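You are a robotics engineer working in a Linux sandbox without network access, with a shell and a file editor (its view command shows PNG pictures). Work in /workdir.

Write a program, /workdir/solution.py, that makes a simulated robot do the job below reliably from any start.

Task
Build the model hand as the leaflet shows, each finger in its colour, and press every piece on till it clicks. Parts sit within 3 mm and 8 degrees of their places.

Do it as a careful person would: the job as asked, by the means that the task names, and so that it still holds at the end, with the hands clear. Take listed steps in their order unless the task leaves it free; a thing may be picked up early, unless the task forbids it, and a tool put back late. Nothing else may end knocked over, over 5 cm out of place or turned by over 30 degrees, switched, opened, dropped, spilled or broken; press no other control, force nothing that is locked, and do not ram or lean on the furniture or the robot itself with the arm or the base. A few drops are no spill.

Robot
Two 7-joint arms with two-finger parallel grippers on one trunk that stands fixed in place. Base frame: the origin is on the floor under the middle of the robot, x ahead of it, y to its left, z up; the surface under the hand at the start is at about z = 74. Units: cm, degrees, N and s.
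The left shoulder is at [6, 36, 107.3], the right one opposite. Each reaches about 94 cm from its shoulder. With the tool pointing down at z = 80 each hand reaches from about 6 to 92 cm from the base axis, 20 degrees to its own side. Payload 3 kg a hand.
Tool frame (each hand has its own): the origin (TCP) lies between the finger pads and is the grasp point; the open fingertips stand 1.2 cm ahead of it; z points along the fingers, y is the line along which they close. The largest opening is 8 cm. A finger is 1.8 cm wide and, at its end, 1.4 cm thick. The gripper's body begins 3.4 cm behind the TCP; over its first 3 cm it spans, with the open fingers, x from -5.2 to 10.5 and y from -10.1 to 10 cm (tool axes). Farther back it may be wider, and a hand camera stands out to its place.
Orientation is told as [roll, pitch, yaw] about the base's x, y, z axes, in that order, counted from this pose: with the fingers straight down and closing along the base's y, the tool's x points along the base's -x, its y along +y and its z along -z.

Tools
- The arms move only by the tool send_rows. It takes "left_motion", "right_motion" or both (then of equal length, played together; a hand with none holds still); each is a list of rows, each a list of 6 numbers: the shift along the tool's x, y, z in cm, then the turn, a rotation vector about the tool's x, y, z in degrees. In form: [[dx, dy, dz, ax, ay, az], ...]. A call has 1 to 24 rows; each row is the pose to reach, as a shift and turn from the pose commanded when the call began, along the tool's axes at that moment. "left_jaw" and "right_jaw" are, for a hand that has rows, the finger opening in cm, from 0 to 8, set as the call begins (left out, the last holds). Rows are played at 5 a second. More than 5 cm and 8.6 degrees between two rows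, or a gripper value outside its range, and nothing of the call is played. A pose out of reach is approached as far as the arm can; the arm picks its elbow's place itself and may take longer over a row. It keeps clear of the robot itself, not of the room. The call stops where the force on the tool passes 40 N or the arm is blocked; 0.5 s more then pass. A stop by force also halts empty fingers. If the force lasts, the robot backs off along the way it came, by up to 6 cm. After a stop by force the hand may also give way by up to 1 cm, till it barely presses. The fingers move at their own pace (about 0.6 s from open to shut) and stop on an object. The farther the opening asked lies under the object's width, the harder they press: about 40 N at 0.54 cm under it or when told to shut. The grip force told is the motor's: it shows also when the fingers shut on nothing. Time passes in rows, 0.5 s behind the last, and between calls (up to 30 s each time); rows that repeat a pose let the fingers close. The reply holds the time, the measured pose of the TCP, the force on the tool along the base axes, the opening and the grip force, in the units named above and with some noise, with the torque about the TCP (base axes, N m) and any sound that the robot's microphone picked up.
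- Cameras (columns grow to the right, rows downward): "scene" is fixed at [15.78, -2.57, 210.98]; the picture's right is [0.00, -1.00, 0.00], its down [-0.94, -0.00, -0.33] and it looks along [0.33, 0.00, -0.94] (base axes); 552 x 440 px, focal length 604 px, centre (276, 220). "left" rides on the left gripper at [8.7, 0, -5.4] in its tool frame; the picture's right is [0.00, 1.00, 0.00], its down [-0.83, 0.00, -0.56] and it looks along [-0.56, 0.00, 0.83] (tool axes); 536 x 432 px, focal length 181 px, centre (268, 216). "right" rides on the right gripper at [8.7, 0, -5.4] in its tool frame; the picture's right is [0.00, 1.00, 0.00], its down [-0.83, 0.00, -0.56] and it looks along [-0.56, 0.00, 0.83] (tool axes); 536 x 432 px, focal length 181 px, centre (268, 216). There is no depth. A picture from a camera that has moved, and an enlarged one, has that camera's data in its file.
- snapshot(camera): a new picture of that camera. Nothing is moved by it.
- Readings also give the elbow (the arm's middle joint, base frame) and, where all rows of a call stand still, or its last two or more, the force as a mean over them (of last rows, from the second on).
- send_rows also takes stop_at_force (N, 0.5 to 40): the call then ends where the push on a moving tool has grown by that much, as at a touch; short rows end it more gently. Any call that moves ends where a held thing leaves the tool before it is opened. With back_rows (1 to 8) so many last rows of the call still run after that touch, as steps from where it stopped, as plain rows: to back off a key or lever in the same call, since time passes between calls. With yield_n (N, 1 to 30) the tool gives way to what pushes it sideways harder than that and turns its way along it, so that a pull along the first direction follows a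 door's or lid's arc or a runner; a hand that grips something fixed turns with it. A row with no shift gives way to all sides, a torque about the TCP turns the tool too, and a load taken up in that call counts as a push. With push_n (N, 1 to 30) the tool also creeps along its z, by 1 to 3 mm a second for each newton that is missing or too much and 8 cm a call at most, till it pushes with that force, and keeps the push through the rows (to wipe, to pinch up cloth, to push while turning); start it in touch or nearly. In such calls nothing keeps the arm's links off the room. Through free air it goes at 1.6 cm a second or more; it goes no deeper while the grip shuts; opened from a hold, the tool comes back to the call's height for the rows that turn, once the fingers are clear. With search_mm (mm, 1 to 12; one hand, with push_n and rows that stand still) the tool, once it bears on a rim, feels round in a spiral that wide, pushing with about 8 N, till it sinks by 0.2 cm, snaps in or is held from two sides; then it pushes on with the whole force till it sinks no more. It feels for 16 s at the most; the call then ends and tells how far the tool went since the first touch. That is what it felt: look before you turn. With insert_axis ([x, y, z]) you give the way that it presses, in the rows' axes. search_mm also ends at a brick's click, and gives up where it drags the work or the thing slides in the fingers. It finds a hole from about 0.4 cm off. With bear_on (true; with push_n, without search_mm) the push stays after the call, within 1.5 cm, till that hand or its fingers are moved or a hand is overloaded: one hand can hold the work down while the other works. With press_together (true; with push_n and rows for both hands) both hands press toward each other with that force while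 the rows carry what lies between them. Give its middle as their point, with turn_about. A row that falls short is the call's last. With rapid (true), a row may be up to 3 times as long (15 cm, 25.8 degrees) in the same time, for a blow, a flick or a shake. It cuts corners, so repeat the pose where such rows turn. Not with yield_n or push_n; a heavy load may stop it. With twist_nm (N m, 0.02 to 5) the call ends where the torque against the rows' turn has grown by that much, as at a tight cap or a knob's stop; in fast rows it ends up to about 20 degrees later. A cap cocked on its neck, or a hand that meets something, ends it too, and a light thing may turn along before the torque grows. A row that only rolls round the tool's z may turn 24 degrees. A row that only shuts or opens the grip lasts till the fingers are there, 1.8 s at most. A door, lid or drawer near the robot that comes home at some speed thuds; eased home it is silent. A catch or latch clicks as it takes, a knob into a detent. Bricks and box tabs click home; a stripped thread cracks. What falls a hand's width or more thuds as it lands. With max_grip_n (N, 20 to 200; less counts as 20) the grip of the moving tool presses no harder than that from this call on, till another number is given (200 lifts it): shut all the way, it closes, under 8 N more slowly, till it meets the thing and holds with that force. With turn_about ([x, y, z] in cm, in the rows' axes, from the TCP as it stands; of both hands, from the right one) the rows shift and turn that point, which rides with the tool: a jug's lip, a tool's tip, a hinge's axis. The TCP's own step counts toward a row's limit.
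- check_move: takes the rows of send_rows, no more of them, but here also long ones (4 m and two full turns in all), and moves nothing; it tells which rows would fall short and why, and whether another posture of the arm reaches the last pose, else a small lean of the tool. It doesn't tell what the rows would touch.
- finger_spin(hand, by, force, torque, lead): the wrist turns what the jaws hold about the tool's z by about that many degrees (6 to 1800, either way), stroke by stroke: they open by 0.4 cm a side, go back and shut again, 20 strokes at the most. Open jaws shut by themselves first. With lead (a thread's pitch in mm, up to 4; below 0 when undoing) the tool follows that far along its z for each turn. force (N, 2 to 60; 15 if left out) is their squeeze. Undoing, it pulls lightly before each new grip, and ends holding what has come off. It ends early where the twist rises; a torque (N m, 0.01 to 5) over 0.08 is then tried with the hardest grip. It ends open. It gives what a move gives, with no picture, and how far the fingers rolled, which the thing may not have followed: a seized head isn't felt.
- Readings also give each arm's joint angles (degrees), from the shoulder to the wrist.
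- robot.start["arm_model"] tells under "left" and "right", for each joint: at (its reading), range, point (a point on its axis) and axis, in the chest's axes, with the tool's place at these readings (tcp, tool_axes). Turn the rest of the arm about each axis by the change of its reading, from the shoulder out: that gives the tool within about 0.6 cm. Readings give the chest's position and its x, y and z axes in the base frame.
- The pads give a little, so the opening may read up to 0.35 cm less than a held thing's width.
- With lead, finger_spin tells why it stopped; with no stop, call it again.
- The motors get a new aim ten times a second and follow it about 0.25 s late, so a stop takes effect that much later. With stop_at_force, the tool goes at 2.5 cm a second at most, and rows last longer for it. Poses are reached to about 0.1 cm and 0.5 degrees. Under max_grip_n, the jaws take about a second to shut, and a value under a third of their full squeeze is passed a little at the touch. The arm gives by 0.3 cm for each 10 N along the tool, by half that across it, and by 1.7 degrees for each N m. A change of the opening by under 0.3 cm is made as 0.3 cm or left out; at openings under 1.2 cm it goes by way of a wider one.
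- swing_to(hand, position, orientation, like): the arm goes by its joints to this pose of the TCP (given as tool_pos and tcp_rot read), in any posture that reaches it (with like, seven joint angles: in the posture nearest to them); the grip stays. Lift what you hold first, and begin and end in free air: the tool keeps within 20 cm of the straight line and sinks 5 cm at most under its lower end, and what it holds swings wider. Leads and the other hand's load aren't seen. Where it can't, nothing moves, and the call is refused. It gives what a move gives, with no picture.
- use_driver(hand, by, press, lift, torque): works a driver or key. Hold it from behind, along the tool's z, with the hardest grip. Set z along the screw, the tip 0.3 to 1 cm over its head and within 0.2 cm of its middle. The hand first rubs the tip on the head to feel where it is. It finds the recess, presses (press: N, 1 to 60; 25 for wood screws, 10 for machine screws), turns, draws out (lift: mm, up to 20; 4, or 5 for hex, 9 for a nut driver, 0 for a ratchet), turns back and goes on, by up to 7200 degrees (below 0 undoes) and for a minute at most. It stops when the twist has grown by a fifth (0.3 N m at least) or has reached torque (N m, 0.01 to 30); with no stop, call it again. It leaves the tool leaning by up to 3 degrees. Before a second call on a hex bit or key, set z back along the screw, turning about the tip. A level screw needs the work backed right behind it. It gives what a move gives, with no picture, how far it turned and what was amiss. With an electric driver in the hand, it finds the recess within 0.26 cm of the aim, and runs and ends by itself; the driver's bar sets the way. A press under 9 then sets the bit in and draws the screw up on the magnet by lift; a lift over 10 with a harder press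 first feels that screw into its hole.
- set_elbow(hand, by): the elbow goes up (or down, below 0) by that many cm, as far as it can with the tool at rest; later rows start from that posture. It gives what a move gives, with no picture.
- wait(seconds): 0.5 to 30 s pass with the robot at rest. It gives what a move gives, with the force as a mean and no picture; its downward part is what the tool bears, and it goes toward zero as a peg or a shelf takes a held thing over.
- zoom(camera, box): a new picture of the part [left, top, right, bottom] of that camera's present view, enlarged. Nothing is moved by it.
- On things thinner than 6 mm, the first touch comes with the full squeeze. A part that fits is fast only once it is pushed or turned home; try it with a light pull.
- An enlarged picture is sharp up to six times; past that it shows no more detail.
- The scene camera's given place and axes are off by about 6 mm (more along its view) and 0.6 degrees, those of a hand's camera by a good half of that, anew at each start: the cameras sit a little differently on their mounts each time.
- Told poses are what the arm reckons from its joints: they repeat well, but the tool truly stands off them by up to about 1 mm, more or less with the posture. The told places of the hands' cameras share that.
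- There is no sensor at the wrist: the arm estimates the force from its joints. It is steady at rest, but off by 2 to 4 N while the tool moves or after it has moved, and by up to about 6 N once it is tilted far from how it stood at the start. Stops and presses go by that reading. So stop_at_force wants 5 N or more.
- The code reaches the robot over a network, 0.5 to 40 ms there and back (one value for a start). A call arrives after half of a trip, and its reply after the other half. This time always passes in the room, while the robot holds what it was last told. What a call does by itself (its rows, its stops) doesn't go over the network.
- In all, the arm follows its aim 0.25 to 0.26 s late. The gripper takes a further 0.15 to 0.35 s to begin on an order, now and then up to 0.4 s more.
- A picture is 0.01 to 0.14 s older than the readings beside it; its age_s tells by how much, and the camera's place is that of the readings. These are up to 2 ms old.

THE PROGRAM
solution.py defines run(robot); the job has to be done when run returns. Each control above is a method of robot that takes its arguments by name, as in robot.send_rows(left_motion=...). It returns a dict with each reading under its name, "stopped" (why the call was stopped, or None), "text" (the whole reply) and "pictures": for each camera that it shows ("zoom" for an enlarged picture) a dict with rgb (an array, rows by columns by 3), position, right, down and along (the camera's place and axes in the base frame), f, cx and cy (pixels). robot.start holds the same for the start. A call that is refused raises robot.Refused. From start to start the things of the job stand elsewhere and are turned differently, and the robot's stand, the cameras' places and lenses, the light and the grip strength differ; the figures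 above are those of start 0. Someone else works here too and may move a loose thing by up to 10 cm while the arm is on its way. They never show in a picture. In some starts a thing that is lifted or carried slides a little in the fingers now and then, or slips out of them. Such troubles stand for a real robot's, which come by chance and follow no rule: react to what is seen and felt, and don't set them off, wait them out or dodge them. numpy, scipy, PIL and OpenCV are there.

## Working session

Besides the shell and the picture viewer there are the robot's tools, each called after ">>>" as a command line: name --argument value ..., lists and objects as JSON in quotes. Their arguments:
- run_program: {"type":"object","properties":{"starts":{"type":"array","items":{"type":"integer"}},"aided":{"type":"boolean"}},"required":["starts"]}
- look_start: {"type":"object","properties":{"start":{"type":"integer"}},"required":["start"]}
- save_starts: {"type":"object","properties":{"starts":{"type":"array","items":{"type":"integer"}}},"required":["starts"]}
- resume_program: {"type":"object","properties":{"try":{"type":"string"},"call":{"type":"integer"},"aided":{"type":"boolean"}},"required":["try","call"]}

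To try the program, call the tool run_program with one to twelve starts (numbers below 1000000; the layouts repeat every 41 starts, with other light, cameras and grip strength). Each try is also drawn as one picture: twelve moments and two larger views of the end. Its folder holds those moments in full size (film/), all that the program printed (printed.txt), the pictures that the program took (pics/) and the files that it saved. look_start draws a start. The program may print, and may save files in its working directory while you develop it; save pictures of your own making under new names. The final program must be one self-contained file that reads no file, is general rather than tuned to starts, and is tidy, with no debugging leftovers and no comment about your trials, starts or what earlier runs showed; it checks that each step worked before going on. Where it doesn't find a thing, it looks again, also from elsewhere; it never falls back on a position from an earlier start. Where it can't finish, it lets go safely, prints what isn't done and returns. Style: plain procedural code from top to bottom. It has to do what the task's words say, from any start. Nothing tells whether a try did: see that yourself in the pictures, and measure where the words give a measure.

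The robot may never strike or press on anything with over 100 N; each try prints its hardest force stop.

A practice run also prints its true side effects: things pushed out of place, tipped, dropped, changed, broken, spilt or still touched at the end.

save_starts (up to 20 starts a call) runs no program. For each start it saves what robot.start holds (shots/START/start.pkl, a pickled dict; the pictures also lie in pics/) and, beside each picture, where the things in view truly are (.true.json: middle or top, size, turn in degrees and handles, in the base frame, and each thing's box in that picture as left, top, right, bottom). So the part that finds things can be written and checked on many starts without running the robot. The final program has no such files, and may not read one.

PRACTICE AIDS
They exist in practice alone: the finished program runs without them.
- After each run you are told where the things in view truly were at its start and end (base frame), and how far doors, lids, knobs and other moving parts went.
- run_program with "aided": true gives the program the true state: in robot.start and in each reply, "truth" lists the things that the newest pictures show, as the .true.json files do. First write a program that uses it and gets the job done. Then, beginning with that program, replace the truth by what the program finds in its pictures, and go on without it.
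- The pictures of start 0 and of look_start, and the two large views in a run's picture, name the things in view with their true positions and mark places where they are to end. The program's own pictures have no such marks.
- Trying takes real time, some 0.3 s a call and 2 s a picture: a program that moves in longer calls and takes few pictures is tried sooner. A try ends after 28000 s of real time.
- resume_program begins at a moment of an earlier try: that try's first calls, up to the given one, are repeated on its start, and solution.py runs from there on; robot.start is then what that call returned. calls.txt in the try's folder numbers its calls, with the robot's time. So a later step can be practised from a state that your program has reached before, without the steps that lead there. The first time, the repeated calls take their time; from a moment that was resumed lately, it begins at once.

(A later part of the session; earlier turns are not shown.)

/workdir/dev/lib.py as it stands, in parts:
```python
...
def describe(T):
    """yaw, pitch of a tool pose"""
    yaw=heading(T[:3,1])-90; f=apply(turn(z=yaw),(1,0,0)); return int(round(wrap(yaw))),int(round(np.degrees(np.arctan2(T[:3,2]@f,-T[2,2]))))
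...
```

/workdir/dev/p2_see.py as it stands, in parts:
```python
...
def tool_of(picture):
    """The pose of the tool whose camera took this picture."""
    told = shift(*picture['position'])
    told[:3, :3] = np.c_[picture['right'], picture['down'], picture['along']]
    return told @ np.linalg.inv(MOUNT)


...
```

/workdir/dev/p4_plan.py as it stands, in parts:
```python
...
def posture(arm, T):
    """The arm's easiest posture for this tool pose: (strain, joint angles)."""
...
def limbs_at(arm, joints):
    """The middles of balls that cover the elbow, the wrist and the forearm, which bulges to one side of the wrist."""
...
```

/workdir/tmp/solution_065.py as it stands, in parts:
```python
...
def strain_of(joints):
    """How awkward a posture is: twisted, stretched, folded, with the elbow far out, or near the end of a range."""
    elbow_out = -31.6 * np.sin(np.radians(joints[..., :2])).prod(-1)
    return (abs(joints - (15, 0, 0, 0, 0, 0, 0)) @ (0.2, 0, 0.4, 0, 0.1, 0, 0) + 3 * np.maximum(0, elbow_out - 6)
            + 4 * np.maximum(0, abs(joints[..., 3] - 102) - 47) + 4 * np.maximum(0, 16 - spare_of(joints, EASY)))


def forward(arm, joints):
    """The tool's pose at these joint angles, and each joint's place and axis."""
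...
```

>>> run_program --starts '[824,827,830,833,836,838,843,844,848,850,856,859]' --aided false

```text
start 824: the program ran to its end; ended at 1395 s after 999 calls; force stops 0; side effects: none; picture: runs/065_start824/film.png
truly, at the start (base frame, cm): wrist stand middle [65.1, -10.7, 77.8], turned -95.0 degrees; printed palm middle [80.1, -13.5, 75.2], turned 64.0 degrees; red knuckle joint middle [80.4, 3.3, 75.0], turned 34.0 degrees; red finger tip middle [61.0, 18.4, 74.9], turned -138.0 degrees; orange knuckle joint middle [51.0, -8.0, 74.9], turned 151.0 degrees; orange finger joint middle [65.9, -43.8, 74.9], turned 46.0 degrees; orange finger tip middle [52.9, 18.7, 74.8], turned 9.0 degrees; yellow knuckle joint middle [56.0, -37.9, 75.8], turned -94.0 degrees; yellow finger joint middle [77.2, 23.5, 74.9], turned 165.0 degrees; yellow finger tip middle [68.5, -24.3, 74.8], turned -103.0 degrees; green knuckle joint middle [87.6, -22.5, 74.9], turned -56.0 degrees; green finger joint middle [56.1, 24.1, 74.9], turned -156.0 degrees; green finger tip middle [68.6, 14.3, 75.7], turned 48.0 degrees; blue knuckle joint middle [90.6, -28.2, 74.9], turned 43.0 degrees; blue finger joint middle [74.0, -15.2, 74.8], turned 171.0 degrees; blue finger tip middle [56.2, -7.9, 74.7], turned -50.0 degrees
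truly, at the end (base frame, cm): wrist stand middle [47.9, 5.9, 77.8], turned 0.0 degrees; printed palm middle [46.2, 5.9, 85.0], turned 0.0 degrees; red knuckle joint middle [41.2, 6.0, 85.8], turned 95.0 degrees; red finger tip middle [41.2, 6.0, 88.3], turned 66.0 degrees; orange knuckle joint middle [44.5, 5.9, 90.8], turned -128.0 degrees; orange finger joint middle [44.5, 5.9, 93.7], turned -134.0 degrees; orange finger tip middle [44.5, 5.9, 95.6], turned -89.0 degrees; yellow knuckle joint middle [46.8, 5.9, 91.3], turned -96.0 degrees; yellow finger joint middle [46.8, 5.9, 94.6], turned -87.0 degrees; yellow finger tip middle [46.8, 5.9, 96.7], turned -90.0 degrees; green knuckle joint middle [49.1, 5.9, 90.8], turned -79.0 degrees; green finger joint middle [49.1, 5.8, 93.9], turned 53.0 degrees; green finger tip middle [49.1, 5.8, 95.8], turned 52.0 degrees; blue knuckle joint middle [51.4, 5.9, 89.8], turned -127.0 degrees; blue finger joint middle [51.5, 5.8, 92.3], turned -98.0 degrees; blue finger tip middle [51.5, 5.8, 93.9], turned -82.0 degrees
red knuckle: it slipped out of the fingers
orange middle: it slipped out of the fingers
orange middle: it slipped out of the fingers
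yellow middle: the fingers shut without it
green tip: it slipped out of the fingers
The model hand is built.

start 827: the program ran to its end; ended at 1097 s after 773 calls; force stops 0; side effects: none; picture: runs/065_start827/film.png
truly, at the start (base frame, cm): wrist stand middle [70.5, -13.2, 77.8], turned -1.0 degrees; printed palm middle [81.1, -38.5, 75.5], turned 139.0 degrees; red knuckle joint middle [54.6, 5.7, 75.0], turned 149.0 degrees; red finger tip middle [65.3, 24.1, 75.8], turned -38.0 degrees; orange knuckle joint middle [67.0, 33.6, 74.9], turned -72.0 degrees; orange finger joint middle [65.2, -40.6, 74.9], turned 86.0 degrees; orange finger tip middle [75.0, 13.1, 74.8], turned 105.0 degrees; yellow knuckle joint middle [67.2, 0.0, 74.9], turned 93.0 degrees; yellow finger joint middle [55.6, 11.4, 74.9], turned 30.0 degrees; yellow finger tip middle [51.3, -27.5, 74.8], turned -45.0 degrees; green knuckle joint middle [54.9, -20.5, 75.0], turned -169.0 degrees; green finger joint middle [78.2, -4.5, 74.9], turned 89.0 degrees; green finger tip middle [68.7, 14.7, 75.7], turned 119.0 degrees; blue knuckle joint middle [56.7, 1.0, 74.9], turned -32.0 degrees; blue finger joint middle [49.4, -17.5, 74.8], turned 12.0 degrees; blue finger tip middle [76.3, 9.4, 74.7], turned 119.0 degrees
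truly, at the end (base frame, cm): wrist stand middle [42.9, -4.1, 77.8], turned 0.0 degrees; printed palm middle [41.2, -4.1, 85.0], turned 0.0 degrees; red knuckle joint middle [36.1, -4.1, 85.8], turned 114.0 degrees; red finger tip middle [36.1, -4.1, 88.3], turned 116.0 degrees; orange knuckle joint middle [39.4, -4.1, 90.8], turned -65.0 degrees; orange finger joint middle [39.4, -4.1, 93.7], turned 54.0 degrees; orange finger tip middle [39.4, -4.1, 95.6], turned 83.0 degrees; yellow knuckle joint middle [41.7, -4.1, 91.3], turned -101.0 degrees; yellow finger joint middle [41.7, -4.1, 94.6], turned -36.0 degrees; yellow finger tip middle [41.7, -4.1, 96.7], turned -93.0 degrees; green knuckle joint middle [44.0, -4.1, 90.8], turned 84.0 degrees; green finger joint middle [44.1, -4.1, 93.9], turned -96.0 degrees; green finger tip middle [44.1, -4.1, 95.8], turned -82.0 degrees; blue knuckle joint middle [46.3, -4.1, 89.8], turned -84.0 degrees; blue finger joint middle [46.4, -4.1, 92.3], turned -103.0 degrees; blue finger tip middle [46.4, -4.1, 93.9], turned -82.0 degrees
red tip: the fingers shut without it
The model hand is built.

start 830: the program ran to its end; ended at 1263 s after 912 calls; force stops 0; side effects: none; picture: runs/065_start830/film.png
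truly, at the start (base frame, cm): wrist stand middle [59.0, 1.5, 77.8], turned 151.0 degrees; printed palm middle [79.5, 0.0, 75.2], turned 64.0 degrees; red knuckle joint middle [77.1, 28.1, 75.0], turned 111.0 degrees; red finger tip middle [74.0, 3.0, 74.9], turned -50.0 degrees; orange knuckle joint middle [81.6, 23.0, 74.9], turned 76.0 degrees; orange finger joint middle [58.9, -21.0, 74.9], turned -96.0 degrees; orange finger tip middle [51.0, 13.5, 74.8], turned 9.0 degrees; yellow knuckle joint middle [90.9, -12.4, 74.9], turned -69.0 degrees; yellow finger joint middle [58.1, 13.5, 74.9], turned 82.0 degrees; yellow finger tip middle [44.3, -26.8, 74.8], turned -50.0 degrees; green knuckle joint middle [61.9, -11.1, 74.9], turned -115.0 degrees; green finger joint middle [67.1, 39.9, 74.9], turned -135.0 degrees; green finger tip middle [65.8, 32.2, 75.7], turned 58.0 degrees; blue knuckle joint middle [73.4, -4.6, 74.9], turned 147.0 degrees; blue finger joint middle [74.3, 9.0, 74.8], turned 66.0 degrees; blue finger tip middle [61.1, 39.9, 74.7], turned -25.0 degrees
truly, at the end (base frame, cm): wrist stand middle [48.0, -0.1, 77.8], turned 1.0 degrees; printed palm middle [46.3, -0.1, 85.0], turned 0.0 degrees; red knuckle joint middle [41.2, -0.2, 85.8], turned 52.0 degrees; red finger tip middle [41.2, -0.2, 88.3], turned 54.0 degrees; orange knuckle joint middle [44.5, -0.2, 90.8], turned -84.0 degrees; orange finger joint middle [44.5, -0.2, 93.7], turned 96.0 degrees; orange finger tip middle [44.5, -0.2, 95.6], turned -87.0 degrees; yellow knuckle joint middle [46.8, -0.1, 91.3], turned -96.0 degrees; yellow finger joint middle [46.8, -0.1, 94.6], turned -85.0 degrees; yellow finger tip middle [46.8, -0.1, 96.7], turned -89.0 degrees; green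 knuckle joint middle [49.1, -0.1, 90.8], turned -90.0 degrees; green finger joint middle [49.1, -0.2, 93.9], turned -89.0 degrees; green finger tip middle [49.1, -0.2, 95.8], turned -55.0 degrees; blue knuckle joint middle [51.4, -0.1, 89.8], turned -89.0 degrees; blue finger joint middle [51.5, -0.1, 92.3], turned 91.0 degrees; blue finger tip middle [51.5, -0.1, 93.9], turned -84.0 degrees
red knuckle: it is not where it was seen
red knuckle: it slipped out of the fingers
blue middle: it slipped out of the fingers
orange tip: it slipped out of the fingers
The model hand is built.

start 833: the program ran to its end; ended at 1039 s after 724 calls; force stops 0; side effects: none; picture: runs/065_start833/film.png
truly, at the start (base frame, cm): wrist stand middle [59.6, -1.2, 77.8], turned 5.0 degrees; printed palm middle [92.7, -26.2, 78.7], turned -9.0 degrees; red knuckle joint middle [72.3, 36.6, 75.0], turned 65.0 degrees; red finger tip middle [54.8, 8.4, 74.9], turned -21.0 degrees; orange knuckle joint middle [81.0, 21.0, 74.9], turned -131.0 degrees; orange finger joint middle [71.0, -13.0, 74.9], turned -132.0 degrees; orange finger tip middle [55.9, 13.4, 74.8], turned -107.0 degrees; yellow knuckle joint middle [72.4, 5.8, 74.9], turned -153.0 degrees; yellow finger joint middle [55.3, 27.9, 74.9], turned -3.0 degrees; yellow finger tip middle [61.4, -11.3, 74.8], turned -3.0 degrees; green knuckle joint middle [74.2, -28.0, 75.0], turned -146.0 degrees; green finger joint middle [57.7, 34.7, 74.9], turned -38.0 degrees; green finger tip middle [83.6, 11.1, 74.8], turned -107.0 degrees; blue knuckle joint middle [55.2, -28.9, 74.9], turned -82.0 degrees; blue finger joint middle [89.5, -19.4, 74.8], turned -43.0 degrees; blue finger tip middle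 [78.7, -5.6, 74.7], turned -49.0 degrees
truly, at the end (base frame, cm): wrist stand middle [48.0, -6.0, 77.8], turned -1.0 degrees; printed palm middle [46.3, -6.0, 85.0], turned 0.0 degrees; red knuckle joint middle [41.2, -6.0, 85.8], turned 93.0 degrees; red finger tip middle [41.2, -6.0, 88.3], turned 95.0 degrees; orange knuckle joint middle [44.6, -6.0, 90.8], turned -66.0 degrees; orange finger joint middle [44.6, -6.1, 93.7], turned -87.0 degrees; orange finger tip middle [44.6, -6.1, 95.6], turned 101.0 degrees; yellow knuckle joint middle [46.8, -6.0, 91.3], turned -86.0 degrees; yellow finger joint middle [46.8, -6.0, 94.6], turned -82.0 degrees; yellow finger tip middle [46.8, -6.0, 96.7], turned -90.0 degrees; green knuckle joint middle [49.1, -6.0, 90.8], turned 90.0 degrees; green finger joint middle [49.1, -6.0, 93.9], turned -83.0 degrees; green finger tip middle [49.1, -6.0, 95.8], turned -86.0 degrees; blue knuckle joint middle [51.4, -6.0, 89.8], turned -88.0 degrees; blue finger joint middle [51.4, -6.0, 92.3], turned -90.0 degrees; blue finger tip middle [51.4, -6.0, 93.9], turned -88.0 degrees
green knuckle: it is not where it was seen
The model hand is built.

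start 836: the program ran to its end; ended at 1036 s after 751 calls; force stops 0; side effects: none; picture: runs/065_start836/film.png
truly, at the start (base frame, cm): wrist stand middle [61.8, -11.6, 77.8], turned -89.0 degrees; printed palm middle [76.9, -14.5, 75.2], turned 87.0 degrees; red knuckle joint middle [51.3, 1.4, 75.0], turned 75.0 degrees; red finger tip middle [73.7, 20.1, 74.9], turned -103.0 degrees; orange knuckle joint middle [71.5, 9.9, 75.0], turned -19.0 degrees; orange finger joint middle [61.8, -46.2, 74.9], turned 104.0 degrees; orange finger tip middle [51.4, 16.5, 74.8], turned 44.0 degrees; yellow knuckle joint middle [74.7, 3.6, 74.9], turned -76.0 degrees; yellow finger joint middle [74.2, 8.5, 74.9], turned -19.0 degrees; yellow finger tip middle [46.1, -13.0, 74.8], turned -112.0 degrees; green knuckle joint middle [37.5, -30.7, 74.9], turned -49.0 degrees; green finger joint middle [53.1, -12.1, 74.9], turned 45.0 degrees; green finger tip middle [61.9, -2.6, 74.8], turned -123.0 degrees; blue knuckle joint middle [58.0, -44.0, 74.9], turned -26.0 degrees; blue finger joint middle [69.7, -28.5, 74.8], turned 139.0 degrees; blue finger tip middle [49.4, 6.5, 74.7], turned -92.0 degrees
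truly, at the end (base frame, cm): wrist stand middle [43.0, -6.0, 77.8], turned 1.0 degrees; printed palm middle [41.3, -6.1, 85.0], turned 1.0 degrees; red knuckle joint middle [36.2, -6.2, 85.8], turned 111.0 degrees; red finger tip middle [36.2, -6.2, 88.3], turned 71.0 degrees; orange knuckle joint middle [39.5, -6.1, 90.8], turned 145.0 degrees; orange finger joint middle [39.5, -6.1, 93.7], turned 56.0 degrees; orange finger tip middle [39.5, -6.1, 95.6], turned 116.0 degrees; yellow knuckle joint middle [41.8, -6.1, 91.3], turned -74.0 degrees; yellow finger joint middle [41.8, -6.1, 94.6], turned -77.0 degrees; yellow finger tip middle [41.8, -6.0, 96.7], turned -72.0 degrees; green knuckle joint middle [44.1, -6.0, 90.8], turned -96.0 degrees; green finger joint middle [44.1, -6.0, 93.9], turned -96.0 degrees; green finger tip middle [44.1, -6.0, 95.8], turned 42.0 degrees; blue knuckle joint middle [46.4, -6.0, 89.8], turned -98.0 degrees; blue finger joint middle [46.4, -6.0, 92.3], turned -73.0 degrees; blue finger tip middle [46.4, -6.0, 93.9], turned -79.0 degrees
stand: the fingers met something on the way down
The model hand is built.

start 838: the program ran to its end; ended at 1154 s after 818 calls; force stops 0; side effects: none; picture: runs/065_start838/film.png
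truly, at the start (base frame, cm): wrist stand middle [56.6, -16.4, 77.8], turned 156.0 degrees; printed palm middle [81.5, -28.3, 79.3], turned -90.0 degrees; red knuckle joint middle [60.1, 22.4, 75.0], turned 34.0 degrees; red finger tip middle [77.7, 20.1, 75.8], turned 24.0 degrees; orange knuckle joint middle [52.9, 25.7, 74.9], turned -171.0 degrees; orange finger joint middle [84.7, -38.1, 74.9], turned 28.0 degrees; orange finger tip middle [76.2, 4.5, 75.0], turned 68.0 degrees; yellow knuckle joint middle [50.7, -35.8, 74.9], turned -104.0 degrees; yellow finger joint middle [83.5, 6.8, 74.9], turned 124.0 degrees; yellow finger tip middle [74.8, -20.2, 74.8], turned 89.0 degrees; green knuckle joint middle [78.3, -12.3, 74.9], turned -59.0 degrees; green finger joint middle [64.1, 29.3, 74.9], turned -94.0 degrees; green finger tip middle [76.0, -4.4, 74.8], turned -159.0 degrees; blue knuckle joint middle [77.5, -38.2, 74.9], turned -27.0 degrees; blue finger joint middle [82.2, -19.1, 74.8], turned 99.0 degrees; blue finger tip middle [59.6, 13.3, 74.7], turned -20.0 degrees
truly, at the end (base frame, cm): wrist stand middle [48.0, 0.2, 77.8], turned 0.0 degrees; printed palm middle [46.3, 0.1, 85.0], turned 0.0 degrees; red knuckle joint middle [41.2, 0.1, 85.8], turned 96.0 degrees; red finger tip middle [41.2, 0.1, 88.3], turned 62.0 degrees; orange knuckle joint middle [44.5, 0.1, 90.8], turned -66.0 degrees; orange finger joint middle [44.6, 0.1, 93.7], turned -98.0 degrees; orange finger tip middle [44.6, 0.1, 95.6], turned 89.0 degrees; yellow knuckle joint middle [46.8, 0.2, 91.3], turned -93.0 degrees; yellow finger joint middle [46.9, 0.2, 94.6], turned -86.0 degrees; yellow finger tip middle [46.9, 0.2, 96.7], turned -91.0 degrees; green knuckle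 joint middle [49.1, 0.2, 90.8], turned -89.0 degrees; green finger joint middle [49.1, 0.1, 93.9], turned -92.0 degrees; green finger tip middle [49.1, 0.1, 95.8], turned -89.0 degrees; blue knuckle joint middle [51.4, 0.2, 89.8], turned -91.0 degrees; blue finger joint middle [51.5, 0.2, 92.3], turned -97.0 degrees; blue finger tip middle [51.5, 0.2, 93.9], turned -92.0 degrees
orange tip: the left hand didn't get there: stopped in row 1 (left hand): the arm was blocked (forearm on something outside); the commanded pose is now the measured one
orange tip: the left hand didn't get there: stopped in row 3 (left hand): the arm was blocked; the commanded pose is now the measured one
The model hand is built.

start 843: the program ran to its end; ended at 1185 s after 867 calls; force stops 0; side effects: none; picture: runs/065_start843/film.png
truly, at the start (base frame, cm): wrist stand middle [54.1, -4.6, 77.8], turned 19.0 degrees; printed palm middle [72.6, -14.3, 75.2], turned 163.0 degrees; red knuckle joint middle [69.6, 0.4, 75.0], turned -28.0 degrees; red finger tip middle [55.0, 13.8, 74.9], turned -5.0 degrees; orange knuckle joint middle [71.1, 30.9, 74.9], turned -89.0 degrees; orange finger joint middle [70.0, -31.0, 74.9], turned -95.0 degrees; orange finger tip middle [48.6, 6.8, 74.8], turned 166.0 degrees; yellow knuckle joint middle [88.2, -22.4, 74.9], turned -139.0 degrees; yellow finger joint middle [56.2, 28.8, 74.9], turned -169.0 degrees; yellow finger tip middle [75.7, -40.0, 74.8], turned 42.0 degrees; green knuckle joint middle [56.7, -41.4, 75.2], turned -34.0 degrees; green finger joint middle [77.1, 21.9, 74.9], turned -31.0 degrees; green finger tip middle [49.8, 36.1, 74.8], turned -43.0 degrees; blue knuckle joint middle [52.9,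 -26.6, 74.9], turned -112.0 degrees; blue finger joint middle [50.0, -18.5, 74.8], turned -174.0 degrees; blue finger tip middle [48.5, 11.3, 74.7], turned 85.0 degrees
truly, at the end (base frame, cm): wrist stand middle [48.2, -5.9, 77.8], turned -1.0 degrees; printed palm middle [46.5, -5.9, 85.0], turned -1.0 degrees; red knuckle joint middle [41.4, -5.8, 85.8], turned 135.0 degrees; red finger tip middle [41.5, -5.8, 88.3], turned -92.0 degrees; orange knuckle joint middle [44.8, -5.9, 90.8], turned -65.0 degrees; orange finger joint middle [44.8, -5.9, 93.7], turned 59.0 degrees; orange finger tip middle [44.8, -5.9, 95.6], turned 87.0 degrees; yellow knuckle joint middle [47.1, -5.9, 91.3], turned -55.0 degrees; yellow finger joint middle [47.0, -5.9, 94.6], turned -91.0 degrees; yellow finger tip middle [47.0, -5.9, 96.7], turned -88.0 degrees; green knuckle joint middle [49.4, -5.9, 90.8], turned -124.0 degrees; green finger joint middle [49.4, -5.9, 93.9], turned -91.0 degrees; green finger tip middle [49.4, -5.9, 95.8], turned -88.0 degrees; blue knuckle joint middle [51.7, -6.0, 89.8], turned -88.0 degrees; blue finger joint middle [51.7, -6.0, 92.3], turned -86.0 degrees; blue finger tip middle [51.6, -6.0, 93.9], turned -88.0 degrees
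red knuckle: it slipped out of the fingers
green knuckle: it slipped out of the fingers
The model hand is built.

start 844: the program ran to its end; ended at 1254 s after 932 calls; force stops 0; side effects: none; picture: runs/065_start844/film.png
truly, at the start (base frame, cm): wrist stand middle [59.4, 10.1, 77.8], turned 178.0 degrees; printed palm middle [65.8, -5.9, 75.7], turned -94.0 degrees; red knuckle joint middle [57.7, 27.6, 75.9], turned 60.0 degrees; red finger tip middle [73.1, 15.0, 74.9], turned 179.0 degrees; orange knuckle joint middle [76.4, 20.7, 74.9], turned 105.0 degrees; orange finger joint middle [55.3, -4.1, 74.9], turned -8.0 degrees; orange finger tip middle [51.9, -2.8, 74.8], turned 167.0 degrees; yellow knuckle joint middle [86.7, -17.0, 74.9], turned -33.0 degrees; yellow finger joint middle [49.3, 8.3, 74.9], turned 137.0 degrees; yellow finger tip middle [73.9, 2.4, 74.8], turned -89.0 degrees; green knuckle joint middle [51.3, -19.0, 74.9], turned -179.0 degrees; green finger joint middle [74.4, 6.9, 74.9], turned 9.0 degrees; green finger tip middle [50.4, 29.7, 75.7], turned -42.0 degrees; blue knuckle joint middle [57.5, -29.1, 74.9], turned -85.0 degrees; blue finger joint middle [72.7, -22.2, 74.8], turned 96.0 degrees; blue finger tip middle [66.3, 27.7, 74.7], turned -24.0 degrees
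truly, at the end (base frame, cm): wrist stand middle [43.0, -10.0, 77.8], turned 0.0 degrees; printed palm middle [41.3, -10.0, 85.0], turned 0.0 degrees; red knuckle joint middle [36.2, -10.0, 85.8], turned 113.0 degrees; red finger tip middle [36.1, -10.0, 88.3], turned -178.0 degrees; orange knuckle joint middle [39.5, -10.0, 90.8], turned -71.0 degrees; orange finger joint middle [39.5, -10.0, 93.7], turned 91.0 degrees; orange finger tip middle [39.5, -10.0, 95.6], turned -89.0 degrees; yellow knuckle joint middle [41.8, -10.0, 91.3], turned -86.0 degrees; yellow finger joint middle [41.9, -10.1, 94.6], turned -79.0 degrees; yellow finger tip middle [41.9, -10.1, 96.7], turned -75.0 degrees; green knuckle joint middle [44.1, -10.0, 90.8], turned -87.0 degrees; green finger joint middle [44.2, -10.0, 93.9], turned -83.0 degrees; green finger tip middle [44.2, -10.0, 95.8], turned -81.0 degrees; blue knuckle joint middle [46.4, -10.0, 89.8], turned -50.0 degrees; blue finger joint middle [46.5, -10.0, 92.3], turned -90.0 degrees; blue finger tip middle [46.5, -10.0, 93.9], turned -122.0 degrees
red tip: it slipped out of the fingers
red tip: it slipped out of the fingers
orange knuckle: the left hand didn't get there: out of reach
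blue knuckle: it slipped out of the fingers
The model hand is built.

start 848: the program ran to its end; ended at 1085 s after 782 calls; force stops 0; side effects: none; picture: runs/065_start848/film.png
truly, at the start (base frame, cm): wrist stand middle [68.1, -17.6, 77.8], turned 169.0 degrees; printed palm middle [88.9, -30.8, 75.5], turned 62.0 degrees; red knuckle joint middle [77.7, -5.8, 75.0], turned -157.0 degrees; red finger tip middle [59.9, 28.2, 74.9], turned 11.0 degrees; orange knuckle joint middle [50.2, 5.9, 74.9], turned 178.0 degrees; orange finger joint middle [81.4, -17.7, 74.9], turned 78.0 degrees; orange finger tip middle [73.2, 15.0, 75.7], turned -23.0 degrees; yellow knuckle joint middle [53.5, -21.1, 74.9], turned 44.0 degrees; yellow finger joint middle [62.4, -0.7, 74.9], turned 16.0 degrees; yellow finger tip middle [80.9, -42.4, 74.8], turned -19.0 degrees; green knuckle joint middle [68.0, -4.0, 74.9], turned 132.0 degrees; green finger joint middle [76.6, -1.0, 74.9], turned 126.0 degrees; green finger tip middle [80.0, 20.9, 74.8], turned 104.0 degrees; blue knuckle joint middle [61.7, -47.0, 74.9], turned 69.0 degrees; blue finger joint middle [54.8, -14.1, 74.8], turned -94.0 degrees; blue finger tip middle [66.8, 29.5, 74.7], turned 38.0 degrees
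truly, at the end (base frame, cm): wrist stand middle [48.0, -3.9, 77.8], turned 0.0 degrees; printed palm middle [46.3, -3.9, 85.0], turned -1.0 degrees; red knuckle joint middle [41.2, -3.9, 85.8], turned 94.0 degrees; red finger tip middle [41.2, -3.9, 88.3], turned 93.0 degrees; orange knuckle joint middle [44.6, -3.9, 90.8], turned -64.0 degrees; orange finger joint middle [44.6, -3.9, 93.7], turned 53.0 degrees; orange finger tip middle [44.6, -3.9, 95.6], turned 65.0 degrees; yellow knuckle joint middle [46.9, -3.9, 91.3], turned -88.0 degrees; yellow finger joint middle [46.9, -3.9, 94.6], turned -88.0 degrees; yellow finger tip middle [46.9, -3.9, 96.7], turned -87.0 degrees; green knuckle joint middle [49.2, -3.9, 90.8], turned -88.0 degrees; green finger joint middle [49.2, -4.0, 93.9], turned -154.0 degrees; green finger tip middle [49.2, -4.0, 95.8], turned -69.0 degrees; blue knuckle joint middle [51.5, -4.0, 89.8], turned -85.0 degrees; blue finger joint middle [51.5, -4.0, 92.3], turned -83.0 degrees; blue finger tip middle [51.5, -4.0, 93.9], turned -94.0 degrees
The model hand is built.

start 850: the program ran to its end; ended at 875 s after 622 calls; force stops 0; side effects: none; picture: runs/065_start850/film.png
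truly, at the start (base frame, cm): wrist stand middle [61.8, -5.3, 77.8], turned -81.0 degrees; printed palm middle [76.3, -15.2, 78.8], turned -125.0 degrees; red knuckle joint middle [49.8, -3.2, 75.0], turned 48.0 degrees; red finger tip middle [76.7, 25.3, 74.9], turned -118.0 degrees; orange knuckle joint middle [73.2, 6.3, 74.9], turned 154.0 degrees; orange finger joint middle [74.4, 0.2, 74.9], turned -124.0 degrees; orange finger tip middle [65.0, 37.0, 74.8], turned 16.0 degrees; yellow knuckle joint middle [44.6, 3.3, 74.9], turned -35.0 degrees; yellow finger joint middle [52.8, 14.3, 74.9], turned -167.0 degrees; yellow finger tip middle [50.0, -29.1, 74.8], turned -98.0 degrees; green knuckle joint middle [78.6, -32.9, 74.9], turned -90.0 degrees; green finger joint middle [64.3, 14.7, 75.8], turned 50.0 degrees; green finger tip middle [66.1, 21.2, 75.7], turned 128.0 degrees; blue knuckle joint middle [67.9, -29.3, 74.9], turned -152.0 degrees; blue finger joint middle [64.2, -40.9, 74.8], turned 36.0 degrees; blue finger tip middle [45.6, 23.1, 74.7], turned 28.0 degrees
truly, at the end (base frame, cm): wrist stand middle [48.2, -9.9, 77.8], turned 0.0 degrees; printed palm middle [46.5, -9.9, 85.0], turned 0.0 degrees; red knuckle joint middle [41.4, -9.8, 85.8], turned 93.0 degrees; red finger tip middle [41.4, -9.8, 88.3], turned 59.0 degrees; orange knuckle joint middle [44.7, -9.9, 90.8], turned 128.0 degrees; orange finger joint middle [44.7, -9.9, 93.7], turned 90.0 degrees; orange finger tip middle [44.7, -9.9, 95.6], turned -88.0 degrees; yellow knuckle joint middle [47.0, -9.9, 91.3], turned -83.0 degrees; yellow finger joint middle [47.1, -9.8, 94.6], turned -94.0 degrees; yellow finger tip middle [47.1, -9.8, 96.7], turned -89.0 degrees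; green knuckle joint middle [49.3, -9.9, 90.8], turned -89.0 degrees; green finger joint middle [49.3, -9.9, 93.9], turned -86.0 degrees; green finger tip middle [49.3, -9.9, 95.8], turned -89.0 degrees; blue knuckle joint middle [51.6, -9.9, 89.8], turned -86.0 degrees; blue finger joint middle [51.6, -9.9, 92.3], turned -89.0 degrees; blue finger tip middle [51.6, -9.9, 93.9], turned -91.0 degrees
The model hand is built.

start 856: the program ran to its end; ended at 1212 s after 803 calls; force stops 0; side effects: none; picture: runs/065_start856/film.png
truly, at the start (base frame, cm): wrist stand middle [52.8, -14.5, 77.8], turned 83.0 degrees; printed palm middle [92.3, -21.3, 78.7], turned 83.0 degrees; red knuckle joint middle [55.7, 17.9, 75.1], turned -170.0 degrees; red finger tip middle [68.4, -18.0, 74.9], turned -101.0 degrees; orange knuckle joint middle [55.8, 30.8, 74.9], turned 161.0 degrees; orange finger joint middle [64.3, 0.3, 74.9], turned 42.0 degrees; orange finger tip middle [52.7, 17.0, 74.8], turned -9.0 degrees; yellow knuckle joint middle [70.4, -49.0, 74.9], turned 179.0 degrees; yellow finger joint middle [74.2, -14.6, 74.9], turned 156.0 degrees; yellow finger tip middle [41.7, -23.5, 74.8], turned -103.0 degrees; green knuckle joint middle [81.5, -17.6, 74.9], turned 118.0 degrees; green finger joint middle [66.1, 4.6, 75.8], turned 40.0 degrees; green finger tip middle [46.3, 3.9, 74.8], turned 2.0 degrees; blue knuckle joint middle [58.7, -41.7, 75.9], turned -81.0 degrees; blue finger joint middle [54.6, 3.9, 74.8], turned 95.0 degrees; blue finger tip middle [46.5, 17.9, 74.7], turned 151.0 degrees
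truly, at the end (base frame, cm): wrist stand middle [47.9, -10.2, 77.8], turned 0.0 degrees; printed palm middle [46.2, -10.2, 85.0], turned 1.0 degrees; red knuckle joint middle [41.1, -10.2, 85.8], turned -16.0 degrees; red finger tip middle [41.2, -10.2, 88.3], turned 52.0 degrees; orange knuckle joint middle [44.5, -10.2, 90.8], turned -59.0 degrees; orange finger joint middle [44.5, -10.1, 93.7], turned 85.0 degrees; orange finger tip middle [44.5, -10.1, 95.6], turned -92.0 degrees; yellow knuckle joint middle [46.8, -10.2, 91.3], turned -89.0 degrees; yellow finger joint middle [46.8, -10.2, 94.6], turned -95.0 degrees; yellow finger tip middle [46.8, -10.2, 96.7], turned -93.0 degrees; green knuckle joint middle [49.1, -10.2, 90.8], turned -90.0 degrees; green finger joint middle [49.1, -10.2, 93.9], turned -113.0 degrees; green finger tip middle [49.1, -10.2, 95.8], turned 21.0 degrees; blue knuckle joint middle [51.4, -10.2, 89.8], turned -93.0 degrees; blue finger joint middle [51.4, -10.2, 92.3], turned -87.0 degrees; blue finger tip middle [51.4, -10.2, 93.9], turned -86.0 degrees
green tip: it slipped out of the fingers
The model hand is built.

start 859: the program ran to its end; ended at 914 s after 680 calls; force stops 0; side effects: none; picture: runs/065_start859/film.png
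truly, at the start (base frame, cm): wrist stand middle [50.0, -8.1, 77.8], turned 136.0 degrees; printed palm middle [86.1, -29.7, 75.2], turned -50.0 degrees; red knuckle joint middle [66.8, 28.2, 75.0], turned 95.0 degrees; red finger tip middle [66.1, -4.0, 74.9], turned 111.0 degrees; orange knuckle joint middle [71.8, 3.2, 74.9], turned 50.0 degrees; orange finger joint middle [65.8, -45.0, 74.9], turned 72.0 degrees; orange finger tip middle [55.7, -19.1, 74.8], turned 52.0 degrees; yellow knuckle joint middle [53.6, -37.6, 75.5], turned 65.0 degrees; yellow finger joint middle [77.7, -3.3, 74.9], turned -69.0 degrees; yellow finger tip middle [73.1, -17.6, 74.8], turned 125.0 degrees; green knuckle joint middle [68.5, -31.7, 74.9], turned 8.0 degrees; green finger joint middle [72.0, 16.6, 74.9], turned -101.0 degrees; green finger tip middle [76.2, 9.3, 74.8], turned -36.0 degrees; blue knuckle joint middle [49.9, -26.1, 74.9], turned 102.0 degrees; blue finger joint middle [68.0, -38.0, 74.9], turned -128.0 degrees; blue finger tip middle [53.7, 0.6, 74.7], turned 22.0 degrees
truly, at the end (base frame, cm): wrist stand middle [43.1, -9.9, 77.8], turned 0.0 degrees; printed palm middle [41.4, -9.9, 85.0], turned 0.0 degrees; red knuckle joint middle [36.3, -9.9, 85.8], turned -37.0 degrees; red finger tip middle [36.3, -9.9, 88.3], turned 80.0 degrees; orange knuckle joint middle [39.7, -9.9, 90.8], turned 46.0 degrees; orange finger joint middle [39.7, -9.9, 93.7], turned -91.0 degrees; orange finger tip middle [39.7, -9.9, 95.6], turned 12.0 degrees; yellow knuckle joint middle [41.9, -9.9, 91.3], turned -83.0 degrees; yellow finger joint middle [42.0, -9.9, 94.6], turned -80.0 degrees; yellow finger tip middle [42.0, -9.9, 96.7], turned -88.0 degrees; green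 knuckle joint middle [44.2, -9.9, 90.8], turned -91.0 degrees; green finger joint middle [44.2, -9.9, 93.9], turned -73.0 degrees; green finger tip middle [44.2, -10.0, 95.8], turned -108.0 degrees; blue knuckle joint middle [46.5, -9.9, 89.8], turned -88.0 degrees; blue finger joint middle [46.5, -9.9, 92.3], turned 129.0 degrees; blue finger tip middle [46.5, -9.9, 93.9], turned 98.0 degrees
red knuckle: it slipped out of the fingers
The model hand is built.
```

```bash
cd /workdir; grep -n "snapshot" runs/065_start838/calls.txt | tr '\n' ' '; echo; python - <<'E'
import re,glob,json,os
calls=[l.split() for l in open('runs/065_start838/calls.txt')]
pics=sorted(glob.glob('runs/065_start838/pics/*.json'),key=lambda p:int(os.path.basename(p).split('_')[0]))[3:]
k=0; out=[]
for c in calls:
    s=f'{c[0]}:{c[1]}:{c[3][:5]}'
    if c[3] in('zoom','snapshot'):
        d=json.load(open(pics[k])); s+='<%s %s>'%(os.path.basename(pics[k])[:-5],[round(x) for x in d['position']]); k+=1
    out.append(s)
sn=[i for i,c in enumerate(calls) if c[3]=='snapshot' and i>100]
print(' '.join(out[sn[0]-62:sn[0]+3]))
E
ls runs/065_start838/film; grep -l "blocked" runs/*/printed.txt runs/*/log.txt 2>/dev/null
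```

```text
6:6 10.9 s snapshot 11:11 12.9 s snapshot 18:18 20.0 s snapshot 23:23 22.0 s snapshot 30:30 40.8 s snapshot 35:35 42.6 s snapshot 42:42 49.4 s snapshot 47:47 51.2 s snapshot 624:624 893.1 s snapshot 629:629 895.3 s snapshot 637:637 903.4 s snapshot 642:642 905.5 s snapshot 
562:796.3:check 563:801.2:send_ 564:801.2:zoom<612_zoom [82, 7, 94]> 565:801.3:check 566:802.4:send_ 567:803.3:send_ 568:804.5:send_ 569:804.5:zoom<617_zoom [81, 4, 91]> 570:807.1:send_ 571:809.3:send_ 572:811.1:swing 573:813.0:swing 574:814.8:swing 575:817.5:send_ 576:819.2:send_ 577:820.4:send_ 578:821.3:send_ 579:822.4:send_ 580:825.7:check 581:826.6:send_ 582:831.9:send_ 583:832.8:send_ 584:833.8:send_ 585:835.5:send_ 586:836.6:send_ 587:837.8:send_ 588:838.2:check 589:839.3:send_ 590:841.6:send_ 591:842.5:send_ 592:844.0:send_ 593:844.1:zoom<642_zoom [57, 34, 87]> 594:844.1:check 595:845.1:send_ 596:846.2:send_ 597:847.3:send_ 598:847.3:zoom<647_zoom [52, 33, 84]> 599:849.2:send_ 600:849.3:check 601:850.2:send_ 602:851.1:send_ 603:852.2:send_ 604:853.1:send_ 605:854.9:send_ 606:856.0:send_ 607:856.9:send_ 608:857.7:check 609:859.0:send_ 610:860.6:send_ 611:866.7:send_ 612:873.2:send_ 613:876.5:swing 614:878.5:swing 615:879.5:swing 616:882.7:send_ 617:883.6:send_ 618:885.4:send_ 619:886.5:send_ 620:887.6:send_ 621:887.6:check 622:891.8:send_ 623:893.1:send_ 624:893.1:snaps<674_left [56, 12, 112]> 625:893.1:zoom<675_zoom [56, 12, 112]> 626:893.1:zoom<676_zoom [56, 12, 112]>
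00_0s.png
01_46s.png
02_103s.png
03_149s.png
04_211s.png
05_295s.png
06_370s.png
07_515s.png
08_714s.png
09_878s.png
10_1028s.png
11_1154s.png
runs/019_start8/printed.txt
runs/024_start8/printed.txt
runs/065_start838/printed.txt
runs/019_start8/log.txt
runs/024_start8/log.txt
```

View /workdir/runs/065_start838/film.png

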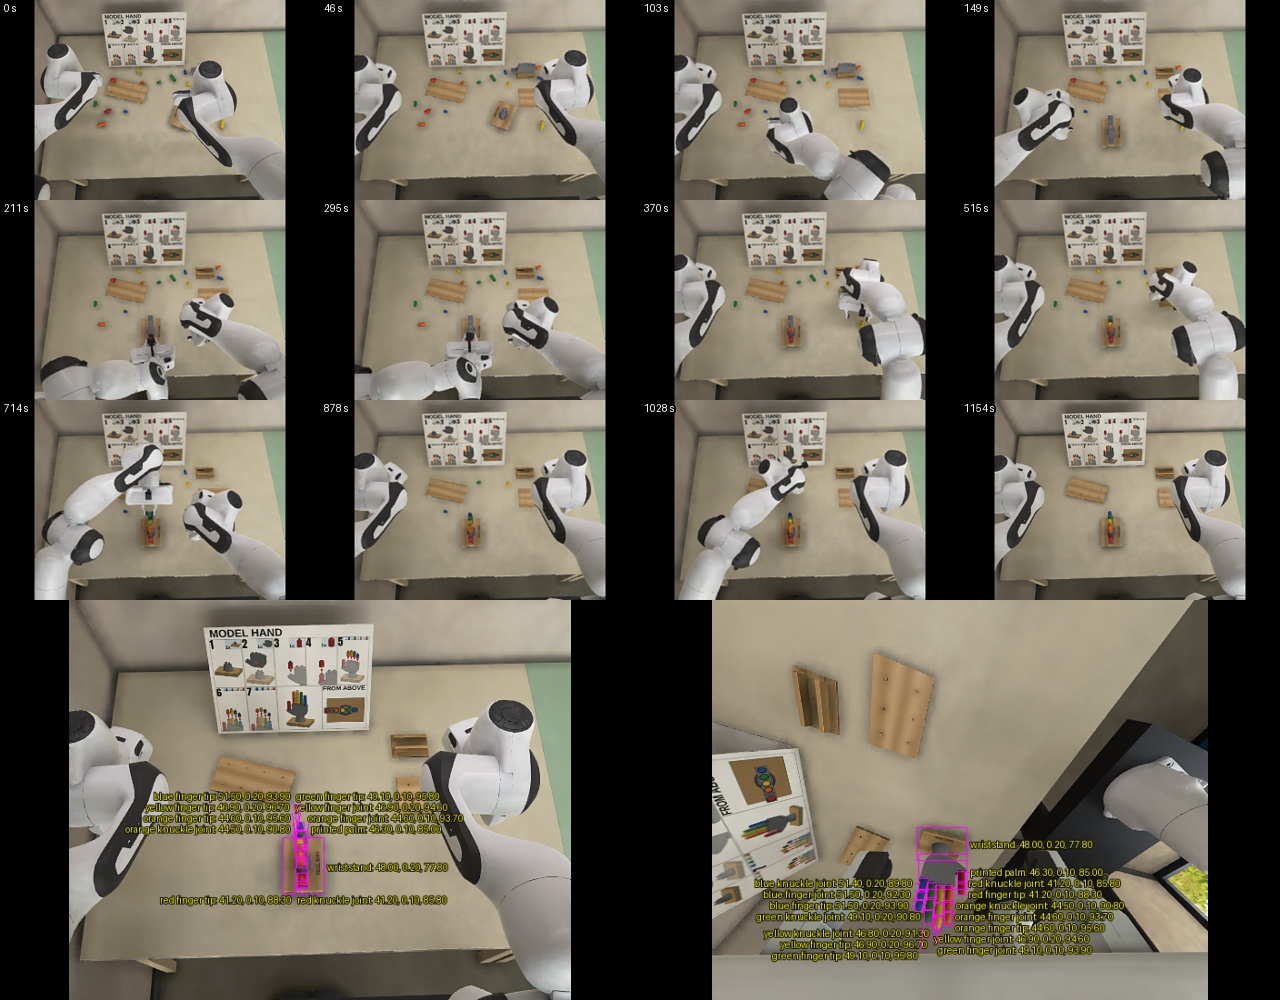

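```bash
cd /workdir; cat > tmp/b838.py <<'E'
exec(open('/workdir/dev/lib.py').read())
arm={'side':1,'shoulder':np.array([6,36,107.3])}
for n in ('642_zoom','647_zoom'):
    T=tool_of(json.load(open(f'/workdir/runs/065_start838/pics/{n}.json'))); s,q=posture(arm,T); L=limbs_at(arm,q)
    print(n,T[:3,3],describe(T),round(s),q.round(),'max y',L[:,1].max().round(1),'min z',L[:,2].min().round(1))
E
python tmp/b838.py; grep -h "blocked" runs/019_start8/log.txt runs/024_start8/log.txt | cut -c1-300 | head -5; cat > solution.py <<'E'
def run(robot):
    print(robot.start['text'])
E
```

```text
642_zoom [57.76 23.68 84.56] (-85, 20) 5 [  12.   19.   -0.  132.   41.   30. -110.] max y 36.3 min z 102.4
647_zoom [52.78 23.35 81.57] (-85, 20) 7 [  18.   18.   -3.  139.   53.   25. -119.] max y 34.8 min z 99.5
136 t185 r98 send left 9 {} [52.84 16.43 94.6 ] off [ 8.35 38.88] 3.29 (the left forearm leant on something, up to 37 N hardest press of base, trunk or arm so far: 37 N stops so far: 1 stopped in row 3 (left hand): the arm was blocked; the commanded pose is now the measured one)
136 t185 r98 TROUBLE (red tip) the left hand didn't get there: stopped in row 3 (left hand): the arm was blocked; the commanded pose is now the measured one
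313 t394 r322 send right 2 {} [66.49 -8.52 81.7 ] off [1.3  1.04] 3.21 [  19   37    3  116  -20    2 -162] (the right forearm leant on something, up to 47 N hardest press of base, trunk or arm so far: 46 N stops so far: 1 stopped in row 2 (right hand): the arm was blocked (forearm on something outs
313 t394 r322 TROUBLE (blue knuckle) the right hand didn't get there: stopped in row 2 (right hand): the arm was blocked (forearm on something outside); the commanded pose is now the measured one
```

>>> resume_program --try "065_start838" --call 610 --aided false

```text
start 838: the program ran to its end; ended at 861 s after 0 calls; force stops 0; side effects: model orange2 is still touched; picture: runs/066_start838/film.png
truly, at the start (base frame, cm): wrist stand middle [56.6, -16.4, 77.8], turned 156.0 degrees; printed palm middle [81.5, -28.3, 79.3], turned -90.0 degrees; red knuckle joint middle [60.1, 22.4, 75.0], turned 34.0 degrees; red finger tip middle [77.7, 20.1, 75.8], turned 24.0 degrees; orange knuckle joint middle [52.9, 25.7, 74.9], turned -171.0 degrees; orange finger joint middle [84.7, -38.1, 74.9], turned 28.0 degrees; orange finger tip middle [76.2, 4.5, 75.0], turned 68.0 degrees; yellow knuckle joint middle [50.7, -35.8, 74.9], turned -104.0 degrees; yellow finger joint middle [83.5, 6.8, 74.9], turned 124.0 degrees; yellow finger tip middle [74.8, -20.2, 74.8], turned 89.0 degrees; green knuckle joint middle [78.3, -12.3, 74.9], turned -59.0 degrees; green finger joint middle [64.1, 29.3, 74.9], turned -94.0 degrees; green finger tip middle [76.0, -4.4, 74.8], turned -159.0 degrees; blue knuckle joint middle [77.5, -38.2, 74.9], turned -27.0 degrees; blue finger joint middle [82.2, -19.1, 74.8], turned 99.0 degrees; blue finger tip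 middle [59.6, 13.3, 74.7], turned -20.0 degrees
truly, at the end (base frame, cm): wrist stand middle [48.0, 0.2, 77.8], turned 0.0 degrees; printed palm middle [46.3, 0.1, 85.0], turned 0.0 degrees; red knuckle joint middle [41.2, 0.1, 85.8], turned 96.0 degrees; red finger tip middle [41.2, 0.1, 88.3], turned 62.0 degrees; orange knuckle joint middle [44.5, 0.2, 90.8], turned -66.0 degrees; orange finger joint middle [44.6, 0.2, 93.7], turned -98.0 degrees; orange finger tip middle [54.1, 21.0, 87.9], turned -173.0 degrees; yellow knuckle joint middle [46.9, 0.2, 91.3], turned -92.0 degrees; yellow finger joint middle [46.9, 0.2, 94.6], turned -85.0 degrees; yellow finger tip middle [74.8, -20.2, 74.8], turned 89.0 degrees; green knuckle joint middle [49.1, 0.2, 90.8], turned -89.0 degrees; green finger joint middle [49.2, 0.2, 93.9], turned -92.0 degrees; green finger tip middle [76.0, -4.4, 74.8], turned -159.0 degrees; blue finger joint middle [51.5, 0.2, 92.3], turned -97.0 degrees; blue finger tip middle [59.6, 13.3, 74.7], turned -20.0 degrees; dowel board middle [71.9, 13.2, 74.8], turned -105.0 degrees
time: 860.6
left_tool_pos: [54.1, 21.4, 88.77]
left_tcp_rot: [0.4, -19.6, -83.5]
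left_wrist_force: [0.2, 1.3, 0.6]
left_ft_torque: [-0.08, 0.24, -0.11]
left_finger_gap: 1.55
left_gripper_force: 39.3
left_joint angles: [-53.8, 21.5, 64.8, 141.8, -1.3, 23.1, -73.8]
left_elbow: [20.82, 43.62, 135.41]
right_tool_pos: [53.92, -33.99, 106.99]
right_tcp_rot: [-0.2, -0.2, 109.7]
right_wrist_force: [-1.6, -1.0, 0.0]
right_ft_torque: [0.05, 0.12, -0.14]
right_finger_gap: 2.86
right_gripper_force: 0.2
right_joint angles: [-21.6, -12.6, 22.9, 131.7, 5.8, 59.9, -111.8]
right_elbow: [7.71, -33.2, 139.8]
left joints allow a turn about the tool's z of: [180.0, -210.0]
the left forearm leant on something, up to 50 N
chest position: [0.01, -0.07, 107.29]
chest axes: [[1.0, 0.0, -0.0001], [0.0, 1.0, 0.0006], [0.0001, -0.0006, 1.0]]
hardest press of base, trunk or arm so far: 31 N
stops so far: 1
stopped in row 1 (left hand): the arm was blocked (forearm on something outside); the commanded pose is now the measured one
```

```bash
cd /workdir; cp tmp/solution_065.py solution.py; cat > tmp/b838.py <<'E'
exec(open('/workdir/dev/lib.py').read())
arm={'side':1,'shoulder':np.array([6,36,107.3])}
q=np.array([-53.8, 21.5, 64.8, 141.8, -1.3, 23.1, -73.8])
T,P,A=forward(arm,q); print(T[:3,3],describe(T)); print(P); print(limbs_at(arm,q)); print('strain',strain_of(q),'best',posture(arm,T))
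E
python tmp/b838.py; ls runs/066_start838/film; grep -h "leant" runs/*/log.txt | cut -c1-250 | head
```

```text
[54.07 21.45 88.74] (-83, 20)
[[  6.    36.   107.3 ]
 [  6.    36.   107.3 ]
 [ 12.84  45.35 136.7 ]
 [ 20.79  43.57 135.41]
 [ 44.51  29.67 107.37]
 [ 44.51  29.67 107.37]
 [ 53.17  28.35 108.23]]
[[ 20.79  43.57 135.41]
 [ 23.76  41.84 131.91]
 [ 26.72  40.1  128.4 ]
 [ 29.69  38.36 124.9 ]
 [ 32.65  36.62 121.39]
 [ 35.62  34.88 117.88]
 [ 38.58  33.14 114.38]
 [ 41.55  31.41 110.87]
 [ 44.51  29.67 107.37]
 [ 32.22  34.29 122.19]
 [ 34.84  30.69 119.33]
 [ 37.54  27.56 116.31]
 [ 40.33  24.89 113.12]
 [ 43.21  22.69 109.78]
 [ 21.41  47.3  134.09]
 [ 20.18  39.85 136.74]
 [ 53.05  29.28 110.87]
 [ 53.24  27.78 106.63]]
strain 93.04728432139619 best (np.float64(8.403848773261334), array([   7.11,    9.  ,    7.8 ,  139.69,   37.06,   28.86, -101.  ]))
00_0s.png
01_34s.png
02_88s.png
03_117s.png
04_149s.png
05_211s.png
06_265s.png
07_370s.png
08_459s.png
09_574s.png
10_791s.png
11_861s.png
136 t185 r98 send left 9 {} [52.84 16.43 94.6 ] off [ 8.35 38.88] 3.29 (the left forearm leant on something, up to 37 N hardest press of base, trunk or arm so far: 37 N stops so far: 1 stopped in row 3 (left hand): the arm was blocked; the commanded 
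313 t394 r322 send right 2 {} [66.49 -8.52 81.7 ] off [1.3  1.04] 3.21 [  19   37    3  116  -20    2 -162] (the right forearm leant on something, up to 47 N hardest press of base, trunk or arm so far: 46 N stops so far: 1 stopped in row 2 (right han
```

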